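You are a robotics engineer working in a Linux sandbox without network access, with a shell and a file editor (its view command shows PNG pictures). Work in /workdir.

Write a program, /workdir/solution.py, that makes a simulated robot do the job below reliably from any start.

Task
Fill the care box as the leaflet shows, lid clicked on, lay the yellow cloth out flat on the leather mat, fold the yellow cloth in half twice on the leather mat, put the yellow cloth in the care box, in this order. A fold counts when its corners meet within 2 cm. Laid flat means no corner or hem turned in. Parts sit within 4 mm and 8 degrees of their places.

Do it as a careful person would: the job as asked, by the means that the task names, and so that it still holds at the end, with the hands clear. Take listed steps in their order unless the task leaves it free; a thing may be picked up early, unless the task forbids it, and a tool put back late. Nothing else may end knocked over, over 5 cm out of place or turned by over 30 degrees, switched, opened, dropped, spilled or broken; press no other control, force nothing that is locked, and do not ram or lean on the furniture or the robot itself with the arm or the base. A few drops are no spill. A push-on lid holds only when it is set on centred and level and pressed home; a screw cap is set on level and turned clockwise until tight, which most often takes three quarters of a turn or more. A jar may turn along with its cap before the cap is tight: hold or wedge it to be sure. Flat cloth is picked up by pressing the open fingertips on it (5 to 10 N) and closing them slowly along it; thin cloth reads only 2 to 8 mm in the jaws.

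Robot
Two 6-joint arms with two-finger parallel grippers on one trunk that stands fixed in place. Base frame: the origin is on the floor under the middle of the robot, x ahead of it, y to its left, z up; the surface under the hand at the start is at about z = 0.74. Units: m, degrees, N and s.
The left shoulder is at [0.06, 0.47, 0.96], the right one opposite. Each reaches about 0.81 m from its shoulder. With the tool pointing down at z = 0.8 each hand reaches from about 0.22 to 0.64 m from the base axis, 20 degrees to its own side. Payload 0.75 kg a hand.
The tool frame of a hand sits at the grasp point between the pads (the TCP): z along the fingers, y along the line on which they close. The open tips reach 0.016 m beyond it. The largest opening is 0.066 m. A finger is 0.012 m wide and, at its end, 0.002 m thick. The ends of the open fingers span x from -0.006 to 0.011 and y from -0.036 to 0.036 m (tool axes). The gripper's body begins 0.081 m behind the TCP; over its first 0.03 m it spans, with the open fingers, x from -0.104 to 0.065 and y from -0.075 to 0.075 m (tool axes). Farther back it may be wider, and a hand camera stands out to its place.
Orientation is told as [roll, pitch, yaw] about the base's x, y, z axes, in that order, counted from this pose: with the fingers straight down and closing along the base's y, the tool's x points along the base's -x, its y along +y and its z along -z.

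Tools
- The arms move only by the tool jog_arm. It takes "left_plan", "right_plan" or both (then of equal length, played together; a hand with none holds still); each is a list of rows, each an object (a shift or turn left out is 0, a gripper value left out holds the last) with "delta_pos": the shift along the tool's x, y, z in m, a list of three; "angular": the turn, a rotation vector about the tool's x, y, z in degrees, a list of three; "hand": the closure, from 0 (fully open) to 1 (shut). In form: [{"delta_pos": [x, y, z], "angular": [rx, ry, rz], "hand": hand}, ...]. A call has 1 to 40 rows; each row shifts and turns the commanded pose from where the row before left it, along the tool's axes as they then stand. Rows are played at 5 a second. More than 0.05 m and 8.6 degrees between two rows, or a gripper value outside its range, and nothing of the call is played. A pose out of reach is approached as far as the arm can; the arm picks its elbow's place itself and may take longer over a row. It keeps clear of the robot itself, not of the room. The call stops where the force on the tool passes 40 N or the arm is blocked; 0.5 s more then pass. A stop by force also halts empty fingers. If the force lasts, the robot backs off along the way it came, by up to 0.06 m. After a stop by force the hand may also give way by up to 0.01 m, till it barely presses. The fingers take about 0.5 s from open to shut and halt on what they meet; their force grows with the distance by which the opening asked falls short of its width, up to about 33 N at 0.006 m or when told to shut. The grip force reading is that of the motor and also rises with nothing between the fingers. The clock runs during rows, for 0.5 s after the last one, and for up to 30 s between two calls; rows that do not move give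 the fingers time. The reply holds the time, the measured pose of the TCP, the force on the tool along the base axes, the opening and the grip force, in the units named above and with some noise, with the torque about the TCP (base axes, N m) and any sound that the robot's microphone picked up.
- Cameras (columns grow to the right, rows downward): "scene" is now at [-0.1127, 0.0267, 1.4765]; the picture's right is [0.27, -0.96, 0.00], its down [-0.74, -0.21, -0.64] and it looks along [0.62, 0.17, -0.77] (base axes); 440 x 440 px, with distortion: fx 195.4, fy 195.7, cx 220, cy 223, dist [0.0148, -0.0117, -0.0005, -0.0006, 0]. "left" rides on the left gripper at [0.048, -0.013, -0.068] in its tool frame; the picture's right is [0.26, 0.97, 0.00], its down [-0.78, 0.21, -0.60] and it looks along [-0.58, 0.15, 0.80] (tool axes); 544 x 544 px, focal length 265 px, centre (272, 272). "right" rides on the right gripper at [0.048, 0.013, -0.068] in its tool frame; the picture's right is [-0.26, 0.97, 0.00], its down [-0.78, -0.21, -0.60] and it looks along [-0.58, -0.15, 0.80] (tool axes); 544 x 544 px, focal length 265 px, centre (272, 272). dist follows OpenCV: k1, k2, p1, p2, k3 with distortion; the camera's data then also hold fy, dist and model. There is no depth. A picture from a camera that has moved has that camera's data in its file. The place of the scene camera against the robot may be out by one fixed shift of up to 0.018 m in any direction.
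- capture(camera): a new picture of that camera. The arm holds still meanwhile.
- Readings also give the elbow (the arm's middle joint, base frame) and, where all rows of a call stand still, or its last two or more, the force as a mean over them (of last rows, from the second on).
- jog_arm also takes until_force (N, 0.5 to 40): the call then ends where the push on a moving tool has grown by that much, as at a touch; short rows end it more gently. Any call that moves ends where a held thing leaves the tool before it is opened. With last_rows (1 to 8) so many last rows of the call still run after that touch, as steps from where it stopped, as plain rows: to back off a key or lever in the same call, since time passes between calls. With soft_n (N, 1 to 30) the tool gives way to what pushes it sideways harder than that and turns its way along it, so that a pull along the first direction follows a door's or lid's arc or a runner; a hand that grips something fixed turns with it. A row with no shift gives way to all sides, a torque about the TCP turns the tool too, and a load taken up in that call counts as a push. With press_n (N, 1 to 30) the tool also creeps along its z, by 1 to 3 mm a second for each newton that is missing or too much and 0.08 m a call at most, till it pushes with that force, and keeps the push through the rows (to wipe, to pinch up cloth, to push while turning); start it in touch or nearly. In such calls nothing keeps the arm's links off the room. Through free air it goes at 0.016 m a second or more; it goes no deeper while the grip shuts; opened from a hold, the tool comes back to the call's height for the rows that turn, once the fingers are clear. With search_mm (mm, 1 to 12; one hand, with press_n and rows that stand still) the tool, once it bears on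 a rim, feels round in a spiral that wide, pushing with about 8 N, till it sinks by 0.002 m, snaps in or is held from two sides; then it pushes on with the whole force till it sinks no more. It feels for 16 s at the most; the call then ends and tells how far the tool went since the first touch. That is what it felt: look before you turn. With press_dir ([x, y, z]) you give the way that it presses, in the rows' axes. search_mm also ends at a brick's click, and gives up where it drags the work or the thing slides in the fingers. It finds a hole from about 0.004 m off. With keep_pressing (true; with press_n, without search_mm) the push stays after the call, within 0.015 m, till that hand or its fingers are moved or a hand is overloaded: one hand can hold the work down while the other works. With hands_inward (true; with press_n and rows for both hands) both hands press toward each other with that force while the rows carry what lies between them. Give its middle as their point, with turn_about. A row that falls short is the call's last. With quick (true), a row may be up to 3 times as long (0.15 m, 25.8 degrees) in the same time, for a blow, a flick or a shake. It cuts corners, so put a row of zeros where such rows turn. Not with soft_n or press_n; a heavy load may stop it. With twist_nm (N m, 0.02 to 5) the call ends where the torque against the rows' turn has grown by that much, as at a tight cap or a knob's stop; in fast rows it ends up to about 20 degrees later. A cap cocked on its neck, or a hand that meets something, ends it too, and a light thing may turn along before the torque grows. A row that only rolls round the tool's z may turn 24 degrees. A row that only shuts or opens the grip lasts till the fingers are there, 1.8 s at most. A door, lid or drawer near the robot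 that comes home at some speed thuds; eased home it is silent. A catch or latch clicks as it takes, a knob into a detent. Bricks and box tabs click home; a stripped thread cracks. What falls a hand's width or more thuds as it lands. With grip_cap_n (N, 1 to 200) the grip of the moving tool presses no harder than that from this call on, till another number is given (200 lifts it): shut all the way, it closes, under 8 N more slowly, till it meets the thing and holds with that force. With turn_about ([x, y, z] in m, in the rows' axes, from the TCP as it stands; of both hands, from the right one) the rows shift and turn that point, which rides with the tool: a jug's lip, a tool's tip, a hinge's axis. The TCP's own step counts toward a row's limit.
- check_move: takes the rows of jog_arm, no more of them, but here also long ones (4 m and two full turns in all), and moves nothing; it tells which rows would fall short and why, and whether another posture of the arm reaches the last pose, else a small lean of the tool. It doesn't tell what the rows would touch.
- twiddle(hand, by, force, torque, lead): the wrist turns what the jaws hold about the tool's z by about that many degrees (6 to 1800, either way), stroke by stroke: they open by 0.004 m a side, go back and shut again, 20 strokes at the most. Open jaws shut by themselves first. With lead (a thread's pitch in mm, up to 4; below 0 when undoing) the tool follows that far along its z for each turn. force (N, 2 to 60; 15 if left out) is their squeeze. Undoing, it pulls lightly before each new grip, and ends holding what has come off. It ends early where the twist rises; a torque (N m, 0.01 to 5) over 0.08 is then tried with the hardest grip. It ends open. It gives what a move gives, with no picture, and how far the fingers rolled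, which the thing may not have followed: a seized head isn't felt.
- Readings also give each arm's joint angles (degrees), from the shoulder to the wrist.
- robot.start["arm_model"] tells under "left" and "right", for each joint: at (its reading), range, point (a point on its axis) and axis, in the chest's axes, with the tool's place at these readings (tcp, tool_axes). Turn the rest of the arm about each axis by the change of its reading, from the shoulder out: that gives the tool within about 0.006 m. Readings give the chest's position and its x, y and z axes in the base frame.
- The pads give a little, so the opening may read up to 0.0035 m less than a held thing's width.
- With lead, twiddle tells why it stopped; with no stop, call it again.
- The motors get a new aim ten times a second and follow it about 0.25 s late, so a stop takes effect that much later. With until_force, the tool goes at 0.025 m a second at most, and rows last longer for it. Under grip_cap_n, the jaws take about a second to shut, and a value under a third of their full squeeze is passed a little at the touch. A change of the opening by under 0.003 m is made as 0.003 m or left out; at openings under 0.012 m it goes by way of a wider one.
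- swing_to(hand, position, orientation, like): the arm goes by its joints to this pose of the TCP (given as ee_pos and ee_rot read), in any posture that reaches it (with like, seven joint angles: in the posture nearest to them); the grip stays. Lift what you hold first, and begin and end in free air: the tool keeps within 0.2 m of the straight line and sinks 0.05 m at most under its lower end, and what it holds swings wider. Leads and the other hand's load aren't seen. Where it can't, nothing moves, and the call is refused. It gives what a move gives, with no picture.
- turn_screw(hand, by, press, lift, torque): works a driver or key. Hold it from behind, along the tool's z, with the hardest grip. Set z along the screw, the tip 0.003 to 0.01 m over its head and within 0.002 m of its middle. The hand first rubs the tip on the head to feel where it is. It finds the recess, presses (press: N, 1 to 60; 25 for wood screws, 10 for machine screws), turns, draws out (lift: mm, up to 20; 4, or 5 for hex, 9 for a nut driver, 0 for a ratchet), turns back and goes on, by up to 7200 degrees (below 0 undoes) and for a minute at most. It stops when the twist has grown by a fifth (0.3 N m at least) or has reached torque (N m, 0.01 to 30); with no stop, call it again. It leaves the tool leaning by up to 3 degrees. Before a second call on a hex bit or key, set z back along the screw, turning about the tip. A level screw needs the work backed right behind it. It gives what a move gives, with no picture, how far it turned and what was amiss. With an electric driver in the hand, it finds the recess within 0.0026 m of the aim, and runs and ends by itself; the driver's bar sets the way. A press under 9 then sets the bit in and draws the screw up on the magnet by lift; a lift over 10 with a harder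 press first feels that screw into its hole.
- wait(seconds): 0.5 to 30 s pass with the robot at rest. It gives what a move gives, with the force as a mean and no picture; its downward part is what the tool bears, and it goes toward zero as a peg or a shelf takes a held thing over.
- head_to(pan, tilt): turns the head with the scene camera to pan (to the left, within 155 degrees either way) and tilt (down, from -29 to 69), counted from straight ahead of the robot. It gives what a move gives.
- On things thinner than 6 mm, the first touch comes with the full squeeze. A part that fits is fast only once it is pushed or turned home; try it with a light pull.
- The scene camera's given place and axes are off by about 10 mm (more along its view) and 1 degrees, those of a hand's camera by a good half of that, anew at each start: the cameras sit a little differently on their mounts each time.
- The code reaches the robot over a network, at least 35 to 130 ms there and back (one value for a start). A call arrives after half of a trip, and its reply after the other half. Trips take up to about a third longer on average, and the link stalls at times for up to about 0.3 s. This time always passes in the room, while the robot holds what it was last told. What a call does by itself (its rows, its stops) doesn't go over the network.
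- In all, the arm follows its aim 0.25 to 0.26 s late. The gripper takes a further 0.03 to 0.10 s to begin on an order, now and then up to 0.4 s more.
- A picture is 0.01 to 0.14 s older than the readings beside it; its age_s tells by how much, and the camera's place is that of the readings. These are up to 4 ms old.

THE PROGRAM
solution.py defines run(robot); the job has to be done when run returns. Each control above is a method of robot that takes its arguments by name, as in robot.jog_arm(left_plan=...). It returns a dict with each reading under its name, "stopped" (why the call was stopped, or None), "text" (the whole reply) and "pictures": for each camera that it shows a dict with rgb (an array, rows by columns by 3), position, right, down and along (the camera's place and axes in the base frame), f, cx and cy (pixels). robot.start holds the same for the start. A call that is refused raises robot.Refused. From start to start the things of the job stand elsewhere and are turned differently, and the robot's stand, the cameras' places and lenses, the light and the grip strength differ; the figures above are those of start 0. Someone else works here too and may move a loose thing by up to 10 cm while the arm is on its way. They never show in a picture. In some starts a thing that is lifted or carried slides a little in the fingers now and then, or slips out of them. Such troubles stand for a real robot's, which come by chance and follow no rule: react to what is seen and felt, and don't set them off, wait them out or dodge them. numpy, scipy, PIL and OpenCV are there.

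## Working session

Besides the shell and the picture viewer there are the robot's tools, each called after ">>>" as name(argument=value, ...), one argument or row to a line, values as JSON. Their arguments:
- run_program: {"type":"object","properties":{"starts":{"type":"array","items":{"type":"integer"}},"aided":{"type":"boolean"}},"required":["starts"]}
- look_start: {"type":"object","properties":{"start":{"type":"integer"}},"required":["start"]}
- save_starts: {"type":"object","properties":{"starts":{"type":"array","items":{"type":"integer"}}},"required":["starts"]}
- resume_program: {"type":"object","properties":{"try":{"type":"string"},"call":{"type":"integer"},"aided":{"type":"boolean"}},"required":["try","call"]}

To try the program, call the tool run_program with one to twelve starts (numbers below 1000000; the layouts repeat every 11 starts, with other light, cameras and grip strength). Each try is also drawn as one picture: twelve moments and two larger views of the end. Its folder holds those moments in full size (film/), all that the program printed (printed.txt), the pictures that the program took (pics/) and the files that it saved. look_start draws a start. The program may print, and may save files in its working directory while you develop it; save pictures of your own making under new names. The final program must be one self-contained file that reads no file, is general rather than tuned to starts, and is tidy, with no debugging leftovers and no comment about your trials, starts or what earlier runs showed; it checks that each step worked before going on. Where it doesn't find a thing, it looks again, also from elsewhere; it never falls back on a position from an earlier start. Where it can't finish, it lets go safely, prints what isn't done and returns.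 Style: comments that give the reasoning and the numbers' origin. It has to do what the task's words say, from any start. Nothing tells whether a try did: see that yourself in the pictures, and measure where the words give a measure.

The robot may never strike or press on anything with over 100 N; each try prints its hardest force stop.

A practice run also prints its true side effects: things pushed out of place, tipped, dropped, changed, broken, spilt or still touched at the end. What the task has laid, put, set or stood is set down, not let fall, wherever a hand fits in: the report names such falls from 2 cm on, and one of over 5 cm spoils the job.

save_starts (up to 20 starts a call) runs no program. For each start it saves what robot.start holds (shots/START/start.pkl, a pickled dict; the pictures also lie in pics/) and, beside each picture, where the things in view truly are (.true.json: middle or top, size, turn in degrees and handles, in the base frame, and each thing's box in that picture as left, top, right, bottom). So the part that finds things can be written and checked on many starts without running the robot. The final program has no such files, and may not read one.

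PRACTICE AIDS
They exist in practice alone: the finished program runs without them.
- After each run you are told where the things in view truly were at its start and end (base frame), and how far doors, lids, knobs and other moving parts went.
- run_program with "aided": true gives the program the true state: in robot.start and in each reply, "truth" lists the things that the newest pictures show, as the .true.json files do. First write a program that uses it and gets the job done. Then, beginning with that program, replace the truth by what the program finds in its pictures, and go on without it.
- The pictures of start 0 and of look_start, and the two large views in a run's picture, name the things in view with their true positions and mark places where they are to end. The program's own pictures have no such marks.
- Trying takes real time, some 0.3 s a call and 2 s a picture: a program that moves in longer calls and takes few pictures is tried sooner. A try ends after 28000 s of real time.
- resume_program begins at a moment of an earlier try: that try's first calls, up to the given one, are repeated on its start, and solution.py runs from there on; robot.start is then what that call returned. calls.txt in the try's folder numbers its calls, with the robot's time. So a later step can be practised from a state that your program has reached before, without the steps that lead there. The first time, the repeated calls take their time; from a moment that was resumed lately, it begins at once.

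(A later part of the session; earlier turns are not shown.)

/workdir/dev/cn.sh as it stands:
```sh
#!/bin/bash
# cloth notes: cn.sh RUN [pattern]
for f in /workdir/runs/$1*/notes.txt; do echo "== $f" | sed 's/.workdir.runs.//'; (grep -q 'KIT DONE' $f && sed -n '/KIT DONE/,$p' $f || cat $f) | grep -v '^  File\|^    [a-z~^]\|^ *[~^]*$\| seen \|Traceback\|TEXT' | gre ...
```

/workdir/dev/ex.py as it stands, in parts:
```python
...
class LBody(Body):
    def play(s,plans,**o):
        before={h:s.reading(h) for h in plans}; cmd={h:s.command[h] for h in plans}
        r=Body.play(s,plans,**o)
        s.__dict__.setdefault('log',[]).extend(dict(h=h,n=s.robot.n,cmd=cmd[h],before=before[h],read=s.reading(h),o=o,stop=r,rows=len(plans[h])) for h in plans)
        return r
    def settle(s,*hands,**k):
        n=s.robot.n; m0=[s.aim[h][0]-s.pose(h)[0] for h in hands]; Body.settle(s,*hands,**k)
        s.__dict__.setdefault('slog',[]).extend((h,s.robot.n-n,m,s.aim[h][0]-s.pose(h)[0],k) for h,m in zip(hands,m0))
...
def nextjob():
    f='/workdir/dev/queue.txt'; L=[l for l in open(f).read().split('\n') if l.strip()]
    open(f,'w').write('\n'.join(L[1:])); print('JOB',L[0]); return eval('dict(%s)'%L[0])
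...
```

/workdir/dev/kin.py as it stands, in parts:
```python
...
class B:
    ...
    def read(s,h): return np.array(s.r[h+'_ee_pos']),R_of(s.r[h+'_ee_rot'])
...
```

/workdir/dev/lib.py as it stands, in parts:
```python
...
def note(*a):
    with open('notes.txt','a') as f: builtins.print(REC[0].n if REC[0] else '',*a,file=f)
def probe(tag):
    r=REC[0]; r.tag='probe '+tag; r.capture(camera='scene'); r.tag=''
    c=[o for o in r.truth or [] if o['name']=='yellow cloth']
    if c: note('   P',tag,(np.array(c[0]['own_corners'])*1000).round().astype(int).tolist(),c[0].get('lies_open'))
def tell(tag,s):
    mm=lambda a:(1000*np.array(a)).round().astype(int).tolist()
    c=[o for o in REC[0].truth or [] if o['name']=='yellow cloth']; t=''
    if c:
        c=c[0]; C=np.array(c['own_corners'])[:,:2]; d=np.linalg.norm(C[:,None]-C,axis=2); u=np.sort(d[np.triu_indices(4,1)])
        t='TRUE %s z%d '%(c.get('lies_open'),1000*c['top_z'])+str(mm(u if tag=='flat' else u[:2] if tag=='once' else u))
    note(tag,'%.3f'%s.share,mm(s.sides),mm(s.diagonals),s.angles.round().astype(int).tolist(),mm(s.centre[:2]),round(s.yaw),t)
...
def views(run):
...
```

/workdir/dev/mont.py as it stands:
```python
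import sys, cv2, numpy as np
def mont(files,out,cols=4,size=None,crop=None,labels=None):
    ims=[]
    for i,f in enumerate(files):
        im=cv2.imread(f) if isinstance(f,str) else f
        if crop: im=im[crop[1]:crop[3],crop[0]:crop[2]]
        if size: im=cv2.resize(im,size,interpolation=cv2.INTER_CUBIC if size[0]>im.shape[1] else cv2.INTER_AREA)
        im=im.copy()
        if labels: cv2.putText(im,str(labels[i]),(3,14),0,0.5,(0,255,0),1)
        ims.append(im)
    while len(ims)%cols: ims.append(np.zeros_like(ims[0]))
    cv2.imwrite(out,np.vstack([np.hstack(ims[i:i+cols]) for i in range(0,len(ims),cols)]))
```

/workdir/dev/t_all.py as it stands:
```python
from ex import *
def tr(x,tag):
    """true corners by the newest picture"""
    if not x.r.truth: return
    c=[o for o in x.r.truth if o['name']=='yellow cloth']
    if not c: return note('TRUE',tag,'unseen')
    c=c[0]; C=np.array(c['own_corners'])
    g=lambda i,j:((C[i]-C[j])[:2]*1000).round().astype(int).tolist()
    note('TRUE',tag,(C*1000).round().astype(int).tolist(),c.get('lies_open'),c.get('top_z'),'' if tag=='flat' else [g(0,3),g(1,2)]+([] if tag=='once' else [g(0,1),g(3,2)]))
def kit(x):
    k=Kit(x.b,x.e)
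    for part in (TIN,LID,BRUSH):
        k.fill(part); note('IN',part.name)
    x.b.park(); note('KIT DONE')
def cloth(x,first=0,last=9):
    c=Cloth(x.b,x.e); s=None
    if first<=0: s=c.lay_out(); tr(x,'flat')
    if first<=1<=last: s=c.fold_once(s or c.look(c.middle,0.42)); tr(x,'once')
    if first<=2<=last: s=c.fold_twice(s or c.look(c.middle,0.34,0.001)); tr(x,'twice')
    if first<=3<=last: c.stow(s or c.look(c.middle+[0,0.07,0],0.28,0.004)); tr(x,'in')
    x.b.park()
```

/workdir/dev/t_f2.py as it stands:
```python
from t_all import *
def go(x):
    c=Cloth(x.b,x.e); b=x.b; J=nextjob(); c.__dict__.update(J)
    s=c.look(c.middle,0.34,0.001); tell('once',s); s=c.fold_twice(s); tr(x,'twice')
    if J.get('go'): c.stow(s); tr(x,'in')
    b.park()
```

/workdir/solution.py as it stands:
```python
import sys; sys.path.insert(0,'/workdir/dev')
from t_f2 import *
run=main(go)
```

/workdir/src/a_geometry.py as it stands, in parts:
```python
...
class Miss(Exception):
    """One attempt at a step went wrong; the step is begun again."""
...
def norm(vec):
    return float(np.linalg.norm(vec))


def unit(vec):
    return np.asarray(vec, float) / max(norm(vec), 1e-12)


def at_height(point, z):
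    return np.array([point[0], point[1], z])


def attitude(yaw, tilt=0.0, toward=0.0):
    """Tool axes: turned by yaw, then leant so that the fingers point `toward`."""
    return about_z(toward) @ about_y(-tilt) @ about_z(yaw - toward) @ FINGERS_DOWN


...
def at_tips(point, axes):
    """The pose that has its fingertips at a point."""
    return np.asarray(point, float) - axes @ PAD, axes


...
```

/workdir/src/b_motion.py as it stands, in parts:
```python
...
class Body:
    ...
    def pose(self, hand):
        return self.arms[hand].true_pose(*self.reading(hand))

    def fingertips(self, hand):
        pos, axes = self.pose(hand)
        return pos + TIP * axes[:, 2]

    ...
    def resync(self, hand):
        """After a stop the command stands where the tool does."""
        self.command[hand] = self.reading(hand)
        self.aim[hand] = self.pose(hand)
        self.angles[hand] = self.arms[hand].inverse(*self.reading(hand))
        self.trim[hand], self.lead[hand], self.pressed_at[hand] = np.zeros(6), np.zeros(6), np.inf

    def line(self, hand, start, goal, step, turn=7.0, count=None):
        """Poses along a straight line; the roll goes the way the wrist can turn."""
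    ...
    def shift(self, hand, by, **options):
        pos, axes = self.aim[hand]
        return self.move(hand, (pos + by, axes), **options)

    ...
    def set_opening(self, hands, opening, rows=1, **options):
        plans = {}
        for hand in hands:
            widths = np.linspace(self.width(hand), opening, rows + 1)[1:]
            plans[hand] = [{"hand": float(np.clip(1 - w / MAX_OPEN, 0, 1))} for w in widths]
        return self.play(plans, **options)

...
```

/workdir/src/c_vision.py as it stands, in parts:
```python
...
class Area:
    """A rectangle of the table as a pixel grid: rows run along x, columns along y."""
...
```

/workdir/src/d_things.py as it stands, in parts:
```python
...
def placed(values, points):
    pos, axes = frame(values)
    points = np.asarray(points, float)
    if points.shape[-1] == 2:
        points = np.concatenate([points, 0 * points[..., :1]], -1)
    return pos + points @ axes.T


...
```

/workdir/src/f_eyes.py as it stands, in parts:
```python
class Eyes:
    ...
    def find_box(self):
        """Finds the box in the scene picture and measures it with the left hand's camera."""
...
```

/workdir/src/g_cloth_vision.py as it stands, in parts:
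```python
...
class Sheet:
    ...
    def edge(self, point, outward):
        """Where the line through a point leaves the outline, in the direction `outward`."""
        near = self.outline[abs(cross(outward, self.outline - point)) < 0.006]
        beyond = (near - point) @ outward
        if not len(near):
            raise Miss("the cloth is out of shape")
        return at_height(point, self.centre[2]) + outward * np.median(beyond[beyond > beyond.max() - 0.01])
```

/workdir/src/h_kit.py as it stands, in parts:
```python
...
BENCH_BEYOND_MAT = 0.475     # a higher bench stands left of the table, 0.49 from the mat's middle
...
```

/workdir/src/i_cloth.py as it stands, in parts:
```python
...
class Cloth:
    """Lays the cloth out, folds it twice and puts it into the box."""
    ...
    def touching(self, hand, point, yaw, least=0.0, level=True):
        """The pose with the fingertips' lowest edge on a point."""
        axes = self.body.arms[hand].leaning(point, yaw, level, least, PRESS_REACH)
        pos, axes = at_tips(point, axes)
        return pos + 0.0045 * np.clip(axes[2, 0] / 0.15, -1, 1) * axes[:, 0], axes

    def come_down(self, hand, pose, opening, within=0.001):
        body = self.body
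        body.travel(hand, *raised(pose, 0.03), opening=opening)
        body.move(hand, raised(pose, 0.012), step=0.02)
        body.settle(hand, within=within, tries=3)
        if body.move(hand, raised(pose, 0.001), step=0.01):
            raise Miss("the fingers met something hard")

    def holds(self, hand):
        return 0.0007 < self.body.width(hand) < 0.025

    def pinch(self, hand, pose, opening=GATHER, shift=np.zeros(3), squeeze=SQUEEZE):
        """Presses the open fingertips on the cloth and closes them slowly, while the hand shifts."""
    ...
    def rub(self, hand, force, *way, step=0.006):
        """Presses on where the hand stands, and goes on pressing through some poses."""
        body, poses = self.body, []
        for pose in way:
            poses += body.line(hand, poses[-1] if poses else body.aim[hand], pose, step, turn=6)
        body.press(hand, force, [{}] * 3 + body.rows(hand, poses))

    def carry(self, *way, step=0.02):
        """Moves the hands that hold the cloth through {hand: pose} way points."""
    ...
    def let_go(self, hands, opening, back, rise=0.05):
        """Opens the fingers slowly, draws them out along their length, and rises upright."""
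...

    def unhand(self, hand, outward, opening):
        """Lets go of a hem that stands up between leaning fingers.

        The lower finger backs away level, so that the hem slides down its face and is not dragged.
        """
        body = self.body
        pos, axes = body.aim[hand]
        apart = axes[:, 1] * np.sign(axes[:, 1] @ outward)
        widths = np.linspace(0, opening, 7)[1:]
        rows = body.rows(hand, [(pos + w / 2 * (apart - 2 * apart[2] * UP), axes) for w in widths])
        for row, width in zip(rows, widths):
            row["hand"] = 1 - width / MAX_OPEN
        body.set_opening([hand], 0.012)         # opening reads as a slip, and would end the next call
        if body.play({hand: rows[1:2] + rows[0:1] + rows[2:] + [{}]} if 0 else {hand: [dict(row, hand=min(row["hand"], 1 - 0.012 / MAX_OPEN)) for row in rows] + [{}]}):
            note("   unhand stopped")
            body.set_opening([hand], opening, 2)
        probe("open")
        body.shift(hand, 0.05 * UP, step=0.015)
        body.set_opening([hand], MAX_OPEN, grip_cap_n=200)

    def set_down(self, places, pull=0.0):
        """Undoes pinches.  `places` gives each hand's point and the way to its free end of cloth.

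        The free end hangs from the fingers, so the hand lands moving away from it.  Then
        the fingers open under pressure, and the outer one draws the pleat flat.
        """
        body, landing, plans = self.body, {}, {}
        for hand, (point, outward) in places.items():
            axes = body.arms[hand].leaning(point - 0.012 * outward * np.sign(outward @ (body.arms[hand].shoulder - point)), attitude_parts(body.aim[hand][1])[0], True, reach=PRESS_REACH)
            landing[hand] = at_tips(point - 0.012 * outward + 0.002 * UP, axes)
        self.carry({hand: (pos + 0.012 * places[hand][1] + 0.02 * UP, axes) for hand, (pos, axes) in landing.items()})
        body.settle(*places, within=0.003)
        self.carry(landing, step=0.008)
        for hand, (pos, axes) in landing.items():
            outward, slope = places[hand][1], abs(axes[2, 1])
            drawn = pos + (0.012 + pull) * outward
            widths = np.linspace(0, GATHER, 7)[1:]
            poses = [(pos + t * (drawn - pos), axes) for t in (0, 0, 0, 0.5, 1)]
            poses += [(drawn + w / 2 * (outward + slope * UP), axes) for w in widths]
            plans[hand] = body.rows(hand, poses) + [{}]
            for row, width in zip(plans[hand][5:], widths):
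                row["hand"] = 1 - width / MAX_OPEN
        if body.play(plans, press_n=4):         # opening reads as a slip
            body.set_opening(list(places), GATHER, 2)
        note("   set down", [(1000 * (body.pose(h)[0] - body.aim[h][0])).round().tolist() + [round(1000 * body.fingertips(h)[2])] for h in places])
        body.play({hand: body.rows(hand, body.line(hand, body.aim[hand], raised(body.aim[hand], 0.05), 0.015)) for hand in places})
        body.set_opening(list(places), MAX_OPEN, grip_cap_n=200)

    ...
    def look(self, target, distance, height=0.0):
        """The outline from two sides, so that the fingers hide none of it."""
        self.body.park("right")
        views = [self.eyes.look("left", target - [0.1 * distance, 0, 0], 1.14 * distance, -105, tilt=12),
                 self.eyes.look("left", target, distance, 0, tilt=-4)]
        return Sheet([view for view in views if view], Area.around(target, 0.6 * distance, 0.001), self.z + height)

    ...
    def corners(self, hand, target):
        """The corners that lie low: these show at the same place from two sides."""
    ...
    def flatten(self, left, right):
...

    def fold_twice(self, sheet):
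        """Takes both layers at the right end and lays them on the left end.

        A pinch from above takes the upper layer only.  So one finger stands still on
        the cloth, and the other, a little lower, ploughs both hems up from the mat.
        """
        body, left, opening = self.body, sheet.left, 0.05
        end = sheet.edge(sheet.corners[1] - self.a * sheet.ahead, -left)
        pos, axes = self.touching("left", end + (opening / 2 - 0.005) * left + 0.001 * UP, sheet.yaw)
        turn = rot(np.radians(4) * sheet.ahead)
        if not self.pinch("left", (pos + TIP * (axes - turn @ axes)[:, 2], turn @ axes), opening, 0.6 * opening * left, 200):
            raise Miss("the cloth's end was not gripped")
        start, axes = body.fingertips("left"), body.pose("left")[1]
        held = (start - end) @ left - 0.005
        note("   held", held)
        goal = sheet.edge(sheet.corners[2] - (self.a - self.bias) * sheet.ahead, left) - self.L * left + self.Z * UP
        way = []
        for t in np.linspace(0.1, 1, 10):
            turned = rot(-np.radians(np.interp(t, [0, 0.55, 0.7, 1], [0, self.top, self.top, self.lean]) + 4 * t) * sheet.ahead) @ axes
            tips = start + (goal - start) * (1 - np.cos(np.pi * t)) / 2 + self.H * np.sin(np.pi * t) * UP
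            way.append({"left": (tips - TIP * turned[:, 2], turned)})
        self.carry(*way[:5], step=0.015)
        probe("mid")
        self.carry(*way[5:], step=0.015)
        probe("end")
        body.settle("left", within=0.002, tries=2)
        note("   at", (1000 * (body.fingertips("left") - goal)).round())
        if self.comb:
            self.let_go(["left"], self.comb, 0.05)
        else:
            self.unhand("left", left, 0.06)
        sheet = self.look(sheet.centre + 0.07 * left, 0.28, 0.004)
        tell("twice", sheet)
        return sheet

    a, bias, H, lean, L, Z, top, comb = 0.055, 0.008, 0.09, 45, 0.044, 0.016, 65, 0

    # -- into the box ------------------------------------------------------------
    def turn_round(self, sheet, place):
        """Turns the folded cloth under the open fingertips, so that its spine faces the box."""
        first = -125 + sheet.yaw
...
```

```bash
cd /workdir; for r in 086 087 088 089; do dev/cn.sh $r 'pinch|wid|P end|E twice|stop|STOP' 200; done; python3 dev/tv.py 086,087,088,089 '[-2]' 4 0.30 0.15 0.54 0.39 0.0007
```

```text
== 086_start2/notes.txt
13    pinch left [ 0.7 -1.6 -0.4] 4
14    width 0.0035
18    P end [[477, 337, 747], [470, 295, 772], [473, 280, 772], [474, 330, 743]] 0.27
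31 TRUE twice [[477, 337, 745], [478, 327, 747], [481, 321, 746], [475, 330, 743]] 0.27 0.763 [[2, 7], [-3, 6], [-1, 10], [-6, 9]]
== 087_start2/notes.txt
13    pinch left [ 0.2 -1.8 -0.6] 4
14    width 0.0022
18    P end [[476, 336, 744], [427, 301, 783], [455, 287, 777], [473, 329, 743]] 0.27
29 TRUE twice [[477, 338, 745], [463, 317, 758], [464, 308, 781], [475, 331, 743]] 0.27 0.781 [[2, 7], [-1, 9], [14, 21], [11, 23]]
== 088_start2/notes.txt
13    pinch left [ 0.2 -1.8 -0.6] 4
14    width 0.0029
18    P end [[477, 335, 746], [431, 302, 784], [457, 285, 774], [474, 328, 743]] 0.27
29 TRUE twice [[481, 339, 747], [470, 323, 751], [475, 314, 770], [478, 332, 743]] 0.26 0.78 [[3, 7], [-5, 9], [11, 16], [3, 18]]
== 089_start2/notes.txt
13    pinch left [ 2.  -1.3 -0.3] 4
15    width 0.0064
19    P end [[476, 336, 743], [476, 288, 769], [476, 253, 770], [473, 329, 743]] 0.29
30 TRUE twice [[476, 336, 745], [480, 302, 746], [482, 298, 746], [474, 329, 743]] 0.29 0.761 [[2, 7], [-2, 4], [-4, 34], [-8, 31]]
4
```

View /workdir/dev/m.png

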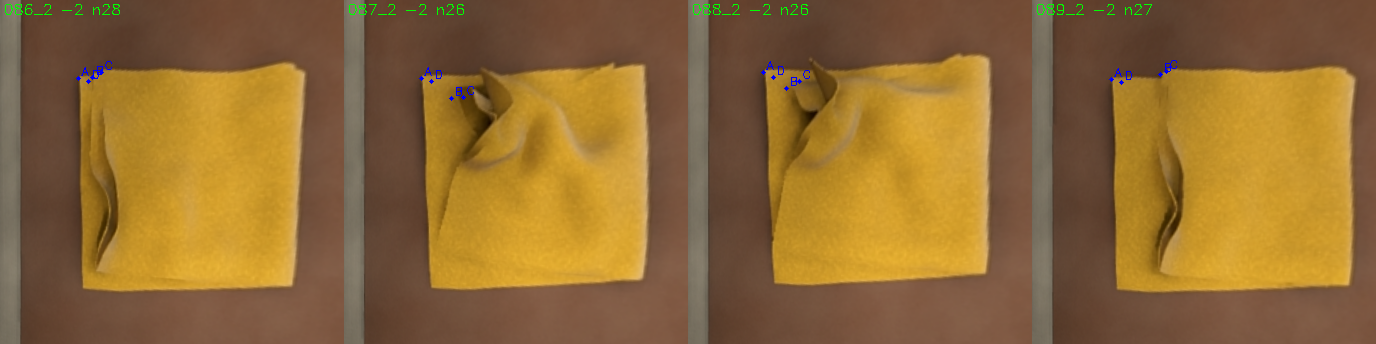

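```bash
cd /workdir; cat dev/lg.py; python3 dev/lg.py 072_start2 53 58; sed -n 453,459p runs/072_start2/calls.txt | cut -c1-420; grep -n "BENCH\|^TRAY\|^BOX_\|^MAT_" src/*.py | head -20
```

```text
import sys; sys.path.insert(0,'/workdir/dev')
from lib import *
d,V=views(sys.argv[1]); a,b=int(sys.argv[2]),int(sys.argv[3]); arms,_=setup(d)
for h in HANDS: arms[h].offsets=d['cal']['off'][h]
for l in d['log']:
    if a<=l['n']<=b:
        p,A=arms[l['h']].true_pose(*l['read']); c=(l['cmd'][0]-l['read'][0])*1000
        print(l['n'],l['h'][0],(p*1000).round(1),np.round(attitude_parts(A),1),'cmd-read',c.round(1),l['rows'],{k:v for k,v in l['o'].items() if k!='press_dir'} or '',(l['stop'] or '')[:30])
53 l [445.9 266.4 756.8] [ -25.2   44.9 -115.9] cmd-read [ 9.4 10.1 -0.3] 5  
54 l [412.6 552.5 761.4] [ -1.5  17.5 -94.2] cmd-read [ 6.5  9.2 17.8] 23  
56 l [412.6 548.8 764.2] [ -1.9  18.2 -92.7] cmd-read [ 6.4 13.  15. ] 3  stopped in row 2 (left hand): 
57 l [403.  545.6 766.6] [  -5.4   19.7 -101.2] cmd-read [ 8.7  9.4 74.2] 6  stopped in row 5 (left hand): 
58 l [406.4 541.7 772.1] [ -4.8  19.5 -99.7] cmd-read [-3.3  3.8 -5.4] 1 {'grip_cap_n': 200} 
453 635.9 s jog_arm
454 641.1 s jog_arm
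455 641.2 s capture
456 647.2 s jog_arm
457 648.7 s jog_arm
458 649.9 s jog_arm
459 654.1 s jog_arm
src/d_things.py:5:MAT_SIZE, MAT_THICK = np.array([0.39, 0.365]), 0.002
src/d_things.py:6:BOX_SIZE, BOX_HEIGHT, BOX_FLOOR = np.array([0.216, 0.29]), 0.022, 0.004
src/d_things.py:9:TRAY, TRAY_SIZE = np.array([0.0, -0.037]), np.array([0.204, 0.204])
src/d_things.py:11:MAT_EDGES = rectangle((0, 0), MAT_SIZE, 0.0, 0.012)
src/d_things.py:12:BOX_EDGES = rectangle((0, 0), BOX_SIZE, 0.0, 0.01)
src/h_kit.py:9:BENCH_BEYOND_MAT = 0.475     # a higher bench stands left of the table, 0.49 from the mat's middle
src/h_kit.py:66:        arm, bench = self.body.arms["left"], self.eyes.mat[1] + BENCH_BEYOND_MAT
src/i_cloth.py:330:        room = self.eyes.mat[1] + BENCH_BEYOND_MAT - point[1]
```

View /workdir/runs/072_start2/film.png

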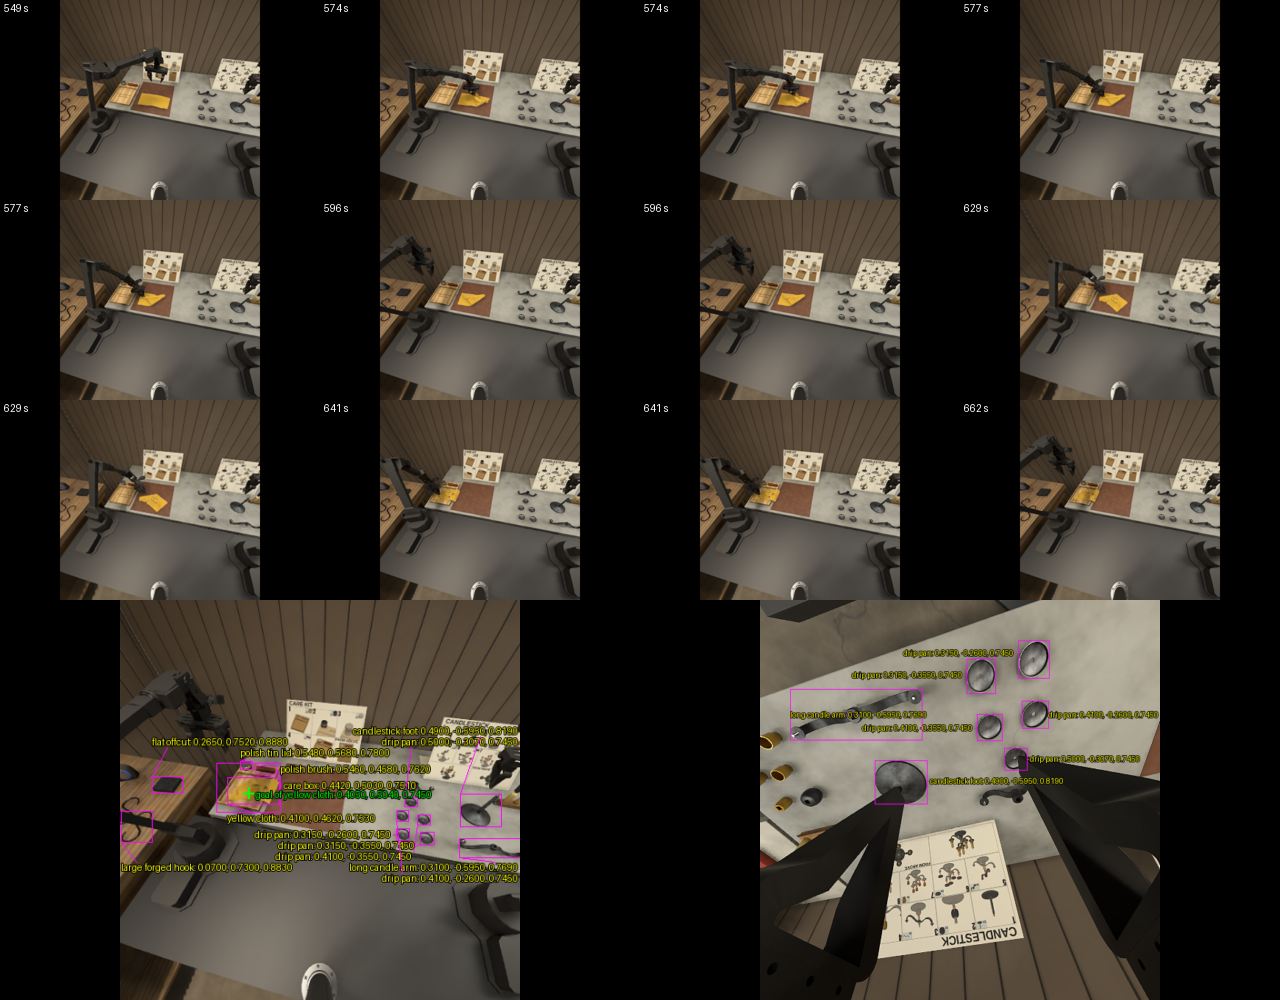

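```bash
cd /workdir; sed -n 1,135p src/h_kit.py
```

```text
# ----------------------------------------------------------------------------
# Filling the box
# ----------------------------------------------------------------------------
# The lowest spots of a leaning hand, in tool axes: its camera, its body's edge, its fingers' backs.
HAND_SPOTS = np.array([[0.07, y, -0.055] for y in (-0.025, 0, 0.025)]
                      + [[0.065, y, -0.081] for y in steps(0.075, 0.03)]
                      + [[0.004, side * (0.036 + 0.4 * s), TIP - s] for side in (1, -1) for s in (0, 0.02, 0.04)])
HAND_BODY = np.array([[x, y, -0.081] for x in (-0.104, 0.065) for y in (-0.075, 0.075)])
BENCH_BEYOND_MAT = 0.475     # a higher bench stands left of the table, 0.49 from the mat's middle
CLUTTER_TOP = 0.057      # above the table: the heap of cloth and the candle arm


def grip_pose(part, place, axes):
    """The pose in which the fingers cross the part's middle, their lower corners clear of the table."""
    tilt = np.radians(attitude_parts(axes)[1])
    hold = min(part.hold, part.height - 0.001 - 0.005 * np.sin(tilt))
    return at_tips(place[:3] - hold * UP + unit(at_height(axes[:, 2], 0)) * hold / 2 * np.tan(tilt), axes)


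class Clutter:
    """Where tall things stand, by a scene picture."""

    def __init__(self, view):
        self.view, self.area = view, TABLE_AREA
        tall = view.mask("dark") + view.mask("brush") + view.mask("cloth")
        self.tall = np.float32(view.flatten(tall, self.area, TABLE_Z + 0.02) > 0.5)
        self.tall[:int(0.04 / self.area.cell)] = 0           # the dark floor before the table

    def lift_over(self, points, part, place):
        """How far the points have to rise to clear all but the part itself."""
        local = (points - place[:3]) @ about_z(place[3])
        own = np.hypot(np.maximum(abs(local[:, 0]) - (part.length or 0) / 2, 0), local[:, 1]) < part.width / 2 + 0.025
        under = (self.area.look_up(self.tall, points) > 0.3) & ~own
        return np.max(TABLE_Z + CLUTTER_TOP - points[under, 2], initial=0.0)


class Kit:
    """Clears the mat of the box, and puts the tin, its lid and the brush into it."""

    def __init__(self, body, eyes):
        self.body, self.eyes = body, eyes
        self.clutter = self.stand = None
        self.last_seen = {}

    # -- the box ---------------------------------------------------------------
    def place_box(self):
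        """Slides the box to the mat's left side, recesses away from the robot, all in the left arm's reach."""
        body, eyes = self.body, self.eyes
        goal = np.array([0.45, eyes.mat[1] + MAT_SIZE[1] / 2 + BOX_SIZE[0] / 2 + 0.017, 0, -90])
        for _ in range(6):
            box = eyes.find_box()
            gap = np.r_[goal[:2] - box[:2], 0, wrap(goal[3] - box[3])]
            if norm(gap[:2]) < 0.015 and abs(gap[3]) < 5:
                return
            way = self.box_drag(box, gap)
            body.travel("left", *raised(way[0], 0.035), opening=0.03)
            body.settle("left")
            if not body.lower("left", way[0], above=0.015) and 0.003 < body.shut("left", 200) < 0.009:
                body.move("left", *(raised(pose, 0.002) for pose in way[1:]), step=0.015)
                body.settle("left")
            body.back_off("left")
        raise Trouble("the box could not be moved off the mat")

    def box_drag(self, box, gap):
        """Poses of a hand that holds one of the tray's walls, for as much of the way as it reaches."""
        arm, bench = self.body.arms["left"], self.eyes.mat[1] + BENCH_BEYOND_MAT
        walls = [([side * 0.105, 0], 90) for side in (1, -1)] + [([0, -0.142], 0)]
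        beyond = max(placed(box, BOX_EDGES[0])[:, 1].max() + 0.003 - bench, 0)
        for share in (1.0, 0.5, 0.25):
            ways = []
            for (wall, across), flip, bow in itertools.product(walls, (0, 180), (0, 0.04, 0.08)):
                way, left_most = [], []
                for t in np.linspace(0, share, 13):
                    # It turns before it is quite there, and if need be on a bow away from the side bench.
                    now = box[:4] + gap * [t, t * t if gap[1] > 0 else t, 0, min(1.25 * t, 1)]
                    now[1] -= bow * np.sin(np.pi * t)
                    pos, axes = at_tips(placed(now, [*wall, -0.012]), attitude(now[3] + across + flip))
                    way.append((pos, axes))
                    left_most += [*(pos + HAND_BODY @ axes.T)[:, 1], placed(now, BOX_EDGES[0])[:, 1].max() - beyond]
                rolls = np.array([arm.inverse(*pose)[5] for pose in way])
                if all(arm.reaches(*pose) for pose in way) and abs(np.diff(rolls)).max() < 90 and max(left_most) < bench:
                    ways.append((abs(rolls).max() + 100 * (across == 0) + 2000 * bow, way))
            if ways:
                return min(ways, key=lambda way: way[0])[1]
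        raise Trouble("the box is out of reach")

    # -- taking a part ---------------------------------------------------------
    def look_round(self):
        """Notes the clutter, and a free spot on the mat where both hands can reach."""
        view = self.eyes.overview()
        self.clutter = Clutter(view)
        edge, z = self.eyes.mat[1] - MAT_SIZE[1] / 2, self.eyes.mat[2]
        spots = [np.array([x, edge + y, z]) for x, y in ((0.41, 0.055), (0.34, 0.09), (0.41, 0.12), (0.34, 0.16))]
        free = [sample(view.mask("mat"), view.project(np.r_[circle(spot, 0.04, z, 12)[0], circle(spot, 0.02, z, 6)[0]]))
                .mean() > 0.85 for spot in spots]
        self.stand = spots[np.argmax(free)]
        return view

    def stand_pose(self, hand, part, tilt):
        out = self.body.arms[hand].outward(self.stand)
        return grip_pose(part, self.stand + part.height * UP, attitude(out, tilt, out))

    def best_grip(self, part, place):
        """The left hand upright if it reaches.  Else a hand leans, about its closing line only."""
        options, arm = [], self.body.arms["left"]
        yaws = place[3] + np.array([0, 180]) if part.length else arm.outward(place) + steps(60, 20)
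        for yaw in yaws:
            pose = grip_pose(part, place, attitude(yaw))
            if arm.reaches(*pose) and arm.reaches(*raised(pose, 0.05)):
                # A fallen brush is taken with its bristles to the hand's left, as stand_up() needs.
                wrong = part is FALLEN_BRUSH and yaw != place[3]
                options.append((0.05 * abs(wrap(yaw - arm.outward(place))) + 30 * wrong - 60, "left", pose))
        for (hand, arm), off in itertools.product(self.body.arms.items(), range(-60, 61, 5)):
            toward = arm.outward(place) + off
            skew = abs(wrap(toward - place[3], 180)) if part.length else 0     # the fingers turn it as they shut
            for tilt in range(2, part.steepest + 1 if skew <= 50 else 0):
                pose = grip_pose(part, place, attitude(toward, tilt, toward))
                if arm.reaches(*pose) and arm.reaches(*self.stand_pose(hand, part, tilt)):
                    options.append((tilt + 0.1 * abs(off) + 0.35 * skew, hand, pose))
                    break
        if not options:
            raise Miss(f"the {part.name} is out of reach")
        return min(options, key=lambda o: o[0] + 1500 * self.clutter.lift_over(
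            o[2][0] + HAND_SPOTS @ o[2][1].T, part, place))[1:]

    def hover(self, part, place):
        """Looks at the part from right above its grip.  Returns its form and place, the hand and its pose."""
        body, form, hand = self.body, part, None
        for _ in range(4):
            before, (hand, pose) = hand, self.best_grip(form, place)
            if before not in (None, hand):
                body.park(before)
            body.travel(hand, *raised(pose, form.hold + 0.04), opening=MAX_OPEN)
            found = self.eyes.identify(part, self.eyes.shoot(hand), place)
            if found is None:
```

```bash
cd /workdir; python3 - <<'E'
import sys; sys.path.insert(0,'dev')
from lib import *
ims=[];lab=[]
for r in ('062_start0','062_start2','062_start5','062_start8'):
    d,V=views(r); i=[i for i,p in enumerate(d['pics']) if p['cam']=='scene'][0]; v=V(i)
    A=Area((0.0,0.5),(0.8,0.95),0.002); im=np.clip(v.flatten(v.rgb,A,0.88)*1.5,0,255).astype(np.uint8)[::-1,::-1,::-1].copy()
    for y in (0.65,0.685,0.72): c=int((0.95-y)/0.002); im[::6,c]=(0,255,0)
    for x in (0.2,0.4,0.6): im[int((0.8-x)/0.002),::6]=(0,255,255)
    ims.append(im); lab.append(r)
mont(ims,'dev/m.png',cols=4,size=ims[0].shape[1::-1],labels=lab)
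E
```

```text
(no output)
```

View /workdir/dev/m.png

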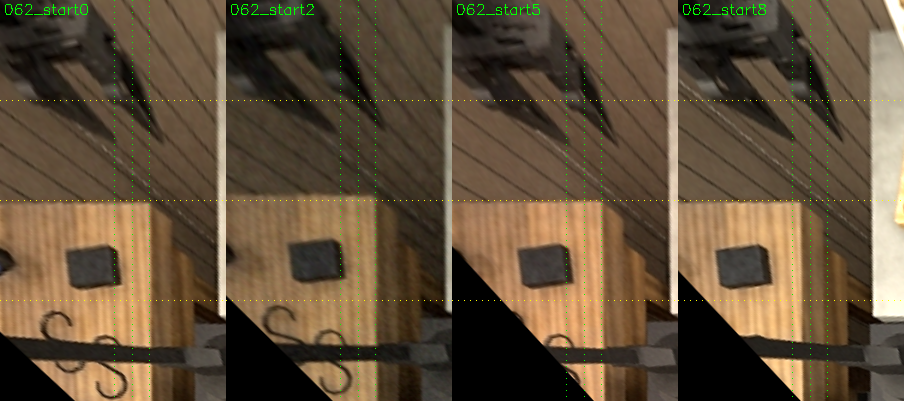

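```bash
cd /workdir; python3 - <<'E'
s=open('src/h_kit.py').read()
s=s.replace("BENCH_BEYOND_MAT = 0.475     # a higher bench stands left of the table, 0.49 from the mat's middle","BENCH_BEYOND_MAT = 0.442     # the top of a higher bench begins 0.455 left of the mat's middle")
s=s.replace("beyond = max(placed(box, BOX_EDGES[0])[:, 1].max() + 0.003 - bench, 0)","beyond = max(placed(box, BOX_EDGES[0])[:, 1].max() + 0.003 - bench, 0.03)      # the box passes under that top")
open('src/h_kit.py','w').write(s)

s=open('src/i_cloth.py').read()
a=s.index('    def unhand('); b=s.index('    def set_down(')
s=s[:a]+'''    def unhand(self, hand, outward):
        """Lets go of a hem that stands up between leaning fingers.

        The lower finger backs away level, so that the hem slides down its face and is not dragged.
        """
        body = self.body
        pos, axes = body.aim[hand]
        apart = axes[:, 1] * np.sign(axes[:, 1] @ outward)
        body.set_opening([hand], 0.012)         # opening reads as a slip, and would end the next call
        widths = np.linspace(0.012, 0.06, 6)
        rows = body.rows(hand, [(pos + w / 2 * (apart - 2 * apart[2] * UP), axes) for w in widths])
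        for row, width in zip(rows, widths):
            row["hand"] = 1 - width / MAX_OPEN
        if body.play({hand: rows + [{}]}):
            body.set_opening([hand], widths[-1], 2)
        body.shift(hand, 0.05 * UP, step=0.015)
        body.set_opening([hand], MAX_OPEN, grip_cap_n=200)

    def slide(self, start, end, yaw, turn=0.0):
        """Shifts and turns the folded cloth under the open fingertips: its layers cling to each other."""
        self.come_down("left", at_tips(start + 0.002 * UP, attitude(yaw)), MAX_OPEN, within=0.002)
        self.rub("left", 3, *(at_tips(start + t * (end - start) + 0.003 * UP, attitude(yaw + t * turn)) for t in (0.5, 1)))
        self.body.shift("left", 0.04 * UP, step=0.015)

'''+s[b:]
a=s.index('    def fold_twice(');
s=s[:a]+'''    def fold_twice(self, sheet):
        """Takes both layers at the right end and lays them on the left end.

        A pinch from above takes the upper layer only.  So one finger stands still on
        the cloth, and the other, a little lower, ploughs both hems up from the mat.
        That leaves a pucker, which does no harm if it is far from the four corners.
        """
        body, left, opening = self.body, sheet.left, 0.05
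        end = sheet.edge(sheet.corners[1] - self.a * sheet.ahead, -left)
        pos, axes = self.touching("left", end + (opening / 2 - 0.005) * left + 0.001 * UP, sheet.yaw)
        turn = rot(np.radians(4) * sheet.ahead)
        if not self.pinch("left", (pos + TIP * (axes - turn @ axes)[:, 2], turn @ axes), opening, 0.6 * opening * left, 200):
            raise Miss("the cloth's end was not gripped")
        start, axes = body.fingertips("left"), body.pose("left")[1]
        note("   held", (start - end) @ left - 0.005)
        goal = sheet.edge(sheet.corners[2] - (self.a - self.bias) * sheet.ahead, left) - self.L * left + 0.016 * UP
        way = []
        for t in np.linspace(0.1, 1, 10):
            # The strong lean in mid-air tips the loose corners over to the right side.
            turned = rot(-np.radians(np.interp(t, [0, 0.55, 0.7, 1], [0, 67, 68, 49])) * sheet.ahead) @ axes
            tips = start + (goal - start) * (1 - np.cos(np.pi * t)) / 2 + 0.09 * np.sin(np.pi * t) * UP
            way.append({"left": (tips - TIP * turned[:, 2], turned)})
        self.carry(*way[:5], step=0.015)
        probe("mid")
        self.carry(*way[5:], step=0.015)
        body.settle("left", within=0.002, tries=2)
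        self.eyes.look("right", sheet.centre, 0.25, tilt=20)
        probe("end")
        self.unhand("left", left)
        sheet = self.look(sheet.centre + 0.07 * left, 0.28, 0.004)
        tell("twice", sheet)
        return sheet

    a, bias, L = 0.095, 0.012, 0.034

    # -- into the box ------------------------------------------------------------
    def trailing(self, point):
        """The pose that leans back over the dragged cloth as far as the side bench leaves room."""
        room = self.eyes.mat[1] + BENCH_BEYOND_MAT - point[1]
        lean = np.radians(np.arange(45, -1, -1))
        clear = 0.146 * np.sin(lean) + 0.078 * np.cos(lean) < room        # the far corner of the gripper's body
        return at_tips(point, attitude(0, np.degrees(lean[clear.argmax() if clear.any() else -1]), -90))

    def stow(self, sheet):
        body = self.body
        tray = placed(self.eyes.find_box(), [*TRAY, BOX_FLOOR - BOX_HEIGHT])
        place = np.array([tray[0], self.middle[1], sheet.centre[2]])
        self.slide(sheet.centre, place, sheet.yaw - 128, 185 - sheet.yaw)
        sheet = self.look(place, 0.28, 0.004)
        tell("turned", sheet)
        # The lower finger slides along the mat under the spine.
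        spine, opening = at_height(sheet.edge(sheet.centre, sheet.left), self.z - 0.001), 0.035
        axes = attitude(sheet.yaw, 45, sheet.yaw - 90)
        pos, axes = at_tips(spine + 0.008 * sheet.left - (opening / 2 + 0.002) * axes[:, 1] * np.sign(-axes[2, 1]), axes)
        self.come_down("left", (pos, axes), opening, within=0.002)
        self.rub("left", 5, (pos - 0.028 * sheet.left + 0.001 * UP, axes), step=0.004)
        body.resync("left")
        pos = body.aim["left"][0]
        rows = body.rows("left", body.line("left", (pos, axes), (pos + 0.45 * opening * axes[:, 1] * np.sign(-axes[2, 1]), axes), 1, count=4))
        for row, width in zip(rows, np.linspace(opening, 0, 5)[1:]):
            row["hand"] = 1 - width / MAX_OPEN
        body.play({"left": rows + [{}]})
        note("   scoop", body.width("left"))
        if not self.holds("left"):
            raise Miss("the folded cloth was not gripped")
        body.resync("left")
        way = [[tray[0], spine[1] + 0.02, self.z + 0.042], tray + [0, -0.09, 0.04], tray + [0, -0.04, 0.035], tray + [0, 0.015, 0.017]]
        self.carry(*({"left": self.trailing(point)} for point in way), step=0.015)
        probe("in")
        self.let_go(["left"], 0.03, 0.0)
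        for _ in range(3):
            sheet = self.look(tray, 0.28, tray[2] - self.z + 0.005)
            tell("stowed", sheet)
            gap = at_height(tray - sheet.centre, 0)
            if norm(gap) < 0.012:
                break
            start = sheet.centre + 0.03 * unit(gap)
            self.slide(start, start + gap, -90)
'''
open('src/i_cloth.py','w').write(s)
E
printf 'go=1\n' > dev/queue.txt
```

```text
(no output)
```

>>> resume_program(
  try="068_start2",
  call=400,
  aided=true,
)

```text
start 2: the program ran to its end; ended at 690 s after 82 calls; force stops 0; side effects: none; picture: runs/090_start2/film.png
truly, at the start (base frame, m): care box middle [0.457, 0.382, 0.753], turned 84.0 degrees; polish tin middle [0.476, -0.088, 0.759], turned -104.0 degrees; polish brush middle [0.615, -0.075, 0.757], turned -3.0 degrees; polish tin lid middle [0.607, -0.167, 0.745], turned 68.0 degrees; yellow cloth middle [0.389, -0.132, 0.758], its own corners [[0.358, -0.022, 0.741], [0.364, -0.124, 0.741], [0.49, -0.229, 0.741], [0.319, -0.151, 0.741]], 24% lying open; leather mat top [0.455, 0.195, 0.742], turned -90.0 degrees; care box top [0.494, 0.378, 0.747], turned 84.0 degrees; drip pan middle [0.315, -0.26, 0.745], turned -90.0 degrees; drip pan middle [0.41, -0.26, 0.745], turned -90.0 degrees; drip pan middle [0.5, -0.307, 0.745], turned -90.0 degrees; drip pan middle [0.315, -0.355, 0.745], turned -90.0 degrees; drip pan middle [0.41, -0.355, 0.745], turned -90.0 degrees; short candle arm middle [0.585, -0.32, 0.767], turned -90.0 degrees
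truly, at the end (base frame, m): care box middle [0.442, 0.503, 0.751], turned -91.0 degrees; polish tin middle [0.548, 0.568, 0.764], turned -43.0 degrees; polish brush middle [0.546, 0.458, 0.762], turned 90.0 degrees; polish tin lid middle [0.548, 0.568, 0.78], turned 146.0 degrees; yellow cloth middle [0.401, 0.506, 0.748], its own corners [[0.33, 0.433, 0.749], [0.33, 0.446, 0.75], [0.324, 0.46, 0.748], [0.331, 0.431, 0.746]], 28% lying open; leather mat top [0.455, 0.195, 0.742], turned -90.0 degrees; care box top [0.405, 0.504, 0.745], turned -91.0 degrees; flat offcut middle [0.265, 0.752, 0.888], turned -173.0 degrees; drip pan middle [0.315, -0.355, 0.745], turned -90.0 degrees; drip pan middle [0.41, -0.355, 0.745], turned -90.0 degrees; long candle arm middle [0.31, -0.595, 0.769], turned -90.0 degrees; drip pan middle [0.315, -0.26, 0.745], turned -90.0 degrees; drip pan middle [0.41, -0.26, 0.745], turned -90.0 degrees; drip pan middle [0.5, -0.307, 0.745], turned -90.0 degrees; large forged hook middle [0.07, 0.73, 0.883], turned -172.0 degrees; candlestick foot middle [0.49, -0.595, 0.819], turned -90.0 degrees
JOB go=1
```

```bash
cd /workdir; dev/cn.sh 090 . 170; python3 dev/tv.py 090 'twice look|stow look' 6 0.27 0.08 0.62 0.66 0.0015
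```

```text
== 090_start2/notes.txt
6 once 0.491 [137, 298, 145, 288] [326, 324] [95, 107, 97, 100] [412, 186] 0 TRUE 0.51 z756 [8, 8]
13    pinch left [-0.  -1.5 -0.5] 4
14    width 0.0034
14    held 0.03198277718217385
16    P mid [[478, 340, 743], [468, 182, 805], [468, 178, 805], [475, 333, 743]] 0.33
23    P end [[479, 340, 745], [481, 313, 771], [481, 282, 771], [476, 333, 743]] 0.26
34 twice 0.252 [148, 144, 143, 143] [203, 206] [97, 107, 107, 103] [416, 264] 1 TRUE 0.27 z765 [4, 6, 8, 9, 9, 13]
34 TRUE twice [[479, 340, 743], [482, 332, 745], [484, 328, 745], [476, 333, 743]] 0.27 0.765 [[3, 7], [-2, 4], [-3, 8], [-8, 5]]
51 turned 0.249 [142, 141, 147, 144] [203, 203] [108, 102, 93, 108] [413, 187] 2 TRUE 0.26 z762 [4, 6, 6, 8, 9, 12]
57    scoop 0.003
59    P in [[330, 386, 776], [330, 398, 770], [323, 408, 761], [331, 382, 771]] 0.26
68 stowed 0.271 [183, 155, 139, 140] [212, 221] [26, 100, 95, 102] [413, 443] -5 TRUE 0.25 z780 [5, 9, 11, 14, 18, 24]
81 stowed 0.259 [143, 143, 142, 156] [205, 208] [104, 101, 94, 100] [412, 503] -4 TRUE 0.28 z765 [2, 13, 15, 15, 28, 30]
81 TRUE in [[330, 433, 749], [330, 446, 750], [324, 460, 748], [331, 431, 746]] 0.28 0.765 [[-1, 2], [6, -14], [0, -13], [7, -29]]
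5
```

View /workdir/dev/m.png

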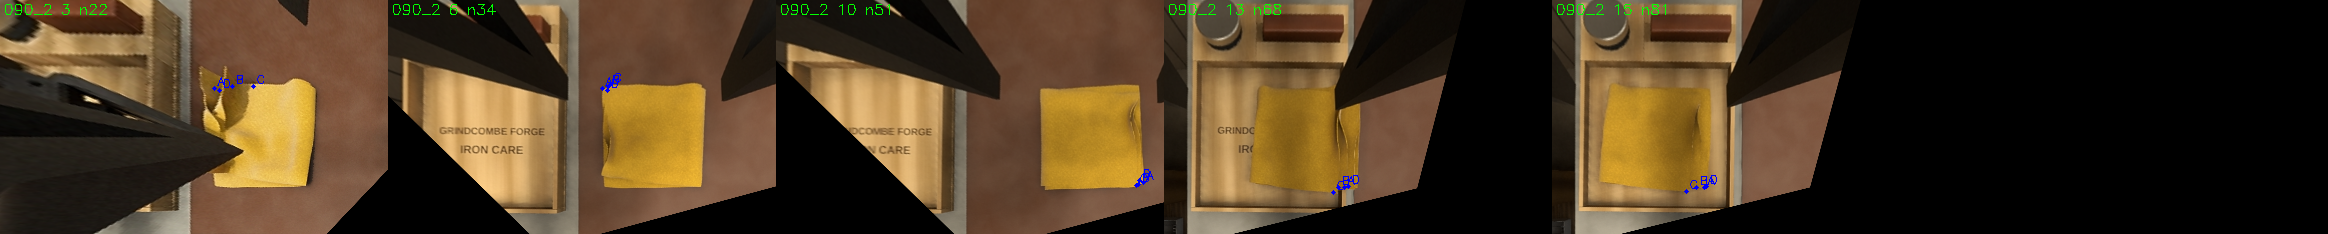

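```bash
cd /workdir; grep -n "capture" runs/090_start2/calls.txt | tail -12; python3 - <<'E'
s=open('src/i_cloth.py').read()
a=s.index('    def stow(');
s=s[:a]+'''    def stow(self, sheet):
        tray = placed(self.eyes.find_box(), [*TRAY, BOX_FLOOR - BOX_HEIGHT])
        place = np.array([tray[0], self.middle[1], sheet.centre[2]])
        self.slide(sheet.centre, place, sheet.yaw - 128, 185 - sheet.yaw)
        sheet = self.look(place, 0.28, 0.004)
        tell("turned", sheet)
        self.drag_in(sheet, tray)

    deep, wide, high, last = 0.02, 0.035, 0.042, 0.015

    def drag_in(self, sheet, tray):
        body = self.body
        # The lower finger slides along the mat under the spine.
        spine, opening = at_height(sheet.edge(sheet.centre, sheet.left), self.z - 0.001), self.wide
        axes = attitude(sheet.yaw, 45, sheet.yaw - 90)
        pos, axes = at_tips(spine + 0.008 * sheet.left - (opening / 2 + 0.002) * axes[:, 1] * np.sign(-axes[2, 1]), axes)
        self.come_down("left", (pos, axes), opening, within=0.002)
        self.rub("left", 5, (pos - (0.008 + self.deep) * sheet.left + 0.001 * UP, axes), step=0.004)
        probe("under")
        body.resync("left")
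        pos = body.aim["left"][0]
        rows = body.rows("left", body.line("left", (pos, axes), (pos + 0.45 * opening * axes[:, 1] * np.sign(-axes[2, 1]), axes), 1, count=4))
        for row, width in zip(rows, np.linspace(opening, 0, 5)[1:]):
            row["hand"] = 1 - width / MAX_OPEN
        body.play({"left": rows + [{}]})
        note("   scoop", body.width("left"))
        probe("shut")
        if not self.holds("left"):
            raise Miss("the folded cloth was not gripped")
        body.resync("left")
        way = [[tray[0], spine[1] + 0.02, self.z + self.high], tray + [0, -0.09, self.high - 0.002], tray + [0, -0.04, 0.035], tray + [0, self.last, 0.017]]
        for point in way:
            self.carry({"left": self.trailing(point)}, step=0.015)
            probe("in")
        self.let_go(["left"], 0.03, 0.0)
        for _ in range(3):
            sheet = self.look(tray, 0.28, tray[2] - self.z + 0.005)
            tell("stowed", sheet)
            gap = at_height(tray - sheet.centre, 0)
            if norm(gap) < 0.012:
                break
            start = sheet.centre + 0.03 * unit(gap)
            self.slide(start, start + gap, -90)
'''
open('src/i_cloth.py','w').write(s)
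E
cat > dev/t_st.py <<'E'
from t_all import *
def go(x):
    c=Cloth(x.b,x.e); b=x.b; J=nextjob(); c.__dict__.update(J)
    tray=placed(x.e.find_box(),[*TRAY,BOX_FLOOR-BOX_HEIGHT])
    s=c.look(np.array([tray[0],c.middle[1],c.z]),0.28,0.004); tell('turned',s); c.drag_in(s,tray); tr(x,'in')
E
sed -i 's/from t_f2/from t_st/' solution.py; printf 'go=1\n' > dev/queue.txt
```

```text
423:423 582.6 s capture
431:431 601.4 s capture
434:434 606.4 s capture
436:436 608.8 s capture
439:439 611.8 s capture
448:448 635.3 s capture
451:451 640.2 s capture
459:459 654.5 s capture
465:465 663.5 s capture
468:468 668.5 s capture
478:478 683.2 s capture
481:481 688.2 s capture
```

>>> resume_program(
  try="090_start2",
  call=445,
  aided=true,
)

```text
start 2: the program ran to its end; ended at 696 s after 50 calls; force stops 0; side effects: none; picture: runs/091_start2/film.png
truly, at the start (base frame, m): care box middle [0.457, 0.382, 0.753], turned 84.0 degrees; polish tin middle [0.476, -0.088, 0.759], turned -104.0 degrees; polish brush middle [0.615, -0.075, 0.757], turned -3.0 degrees; polish tin lid middle [0.607, -0.167, 0.745], turned 68.0 degrees; yellow cloth middle [0.389, -0.132, 0.758], its own corners [[0.358, -0.022, 0.741], [0.364, -0.124, 0.741], [0.49, -0.229, 0.741], [0.319, -0.151, 0.741]], 24% lying open; leather mat top [0.455, 0.195, 0.742], turned -90.0 degrees; care box top [0.494, 0.378, 0.747], turned 84.0 degrees; drip pan middle [0.315, -0.26, 0.745], turned -90.0 degrees; drip pan middle [0.41, -0.26, 0.745], turned -90.0 degrees; drip pan middle [0.5, -0.307, 0.745], turned -90.0 degrees; drip pan middle [0.315, -0.355, 0.745], turned -90.0 degrees; drip pan middle [0.41, -0.355, 0.745], turned -90.0 degrees; short candle arm middle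 [0.585, -0.32, 0.767], turned -90.0 degrees
truly, at the end (base frame, m): care box middle [0.442, 0.503, 0.751], turned -91.0 degrees; polish tin middle [0.548, 0.568, 0.764], turned -43.0 degrees; polish brush middle [0.546, 0.458, 0.762], turned 90.0 degrees; polish tin lid middle [0.548, 0.568, 0.78], turned 146.0 degrees; yellow cloth middle [0.403, 0.505, 0.748], its own corners [[0.339, 0.423, 0.748], [0.338, 0.433, 0.75], [0.327, 0.458, 0.748], [0.341, 0.423, 0.746]], 28% lying open; leather mat top [0.455, 0.195, 0.742], turned -90.0 degrees; care box top [0.405, 0.504, 0.745], turned -91.0 degrees; flat offcut middle [0.265, 0.752, 0.888], turned -173.0 degrees; drip pan middle [0.315, -0.355, 0.745], turned -90.0 degrees; drip pan middle [0.41, -0.355, 0.745], turned -90.0 degrees; long candle arm middle [0.31, -0.595, 0.769], turned -90.0 degrees; drip pan middle [0.315, -0.26, 0.745], turned -90.0 degrees; drip pan middle [0.41, -0.26, 0.745], turned -90.0 degrees; large forged hook middle [0.07, 0.73, 0.883], turned -172.0 degrees; drip pan middle [0.5, -0.307, 0.745], turned -90.0 degrees; candlestick foot middle [0.49, -0.595, 0.819], turned -90.0 degrees
JOB go=1
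```

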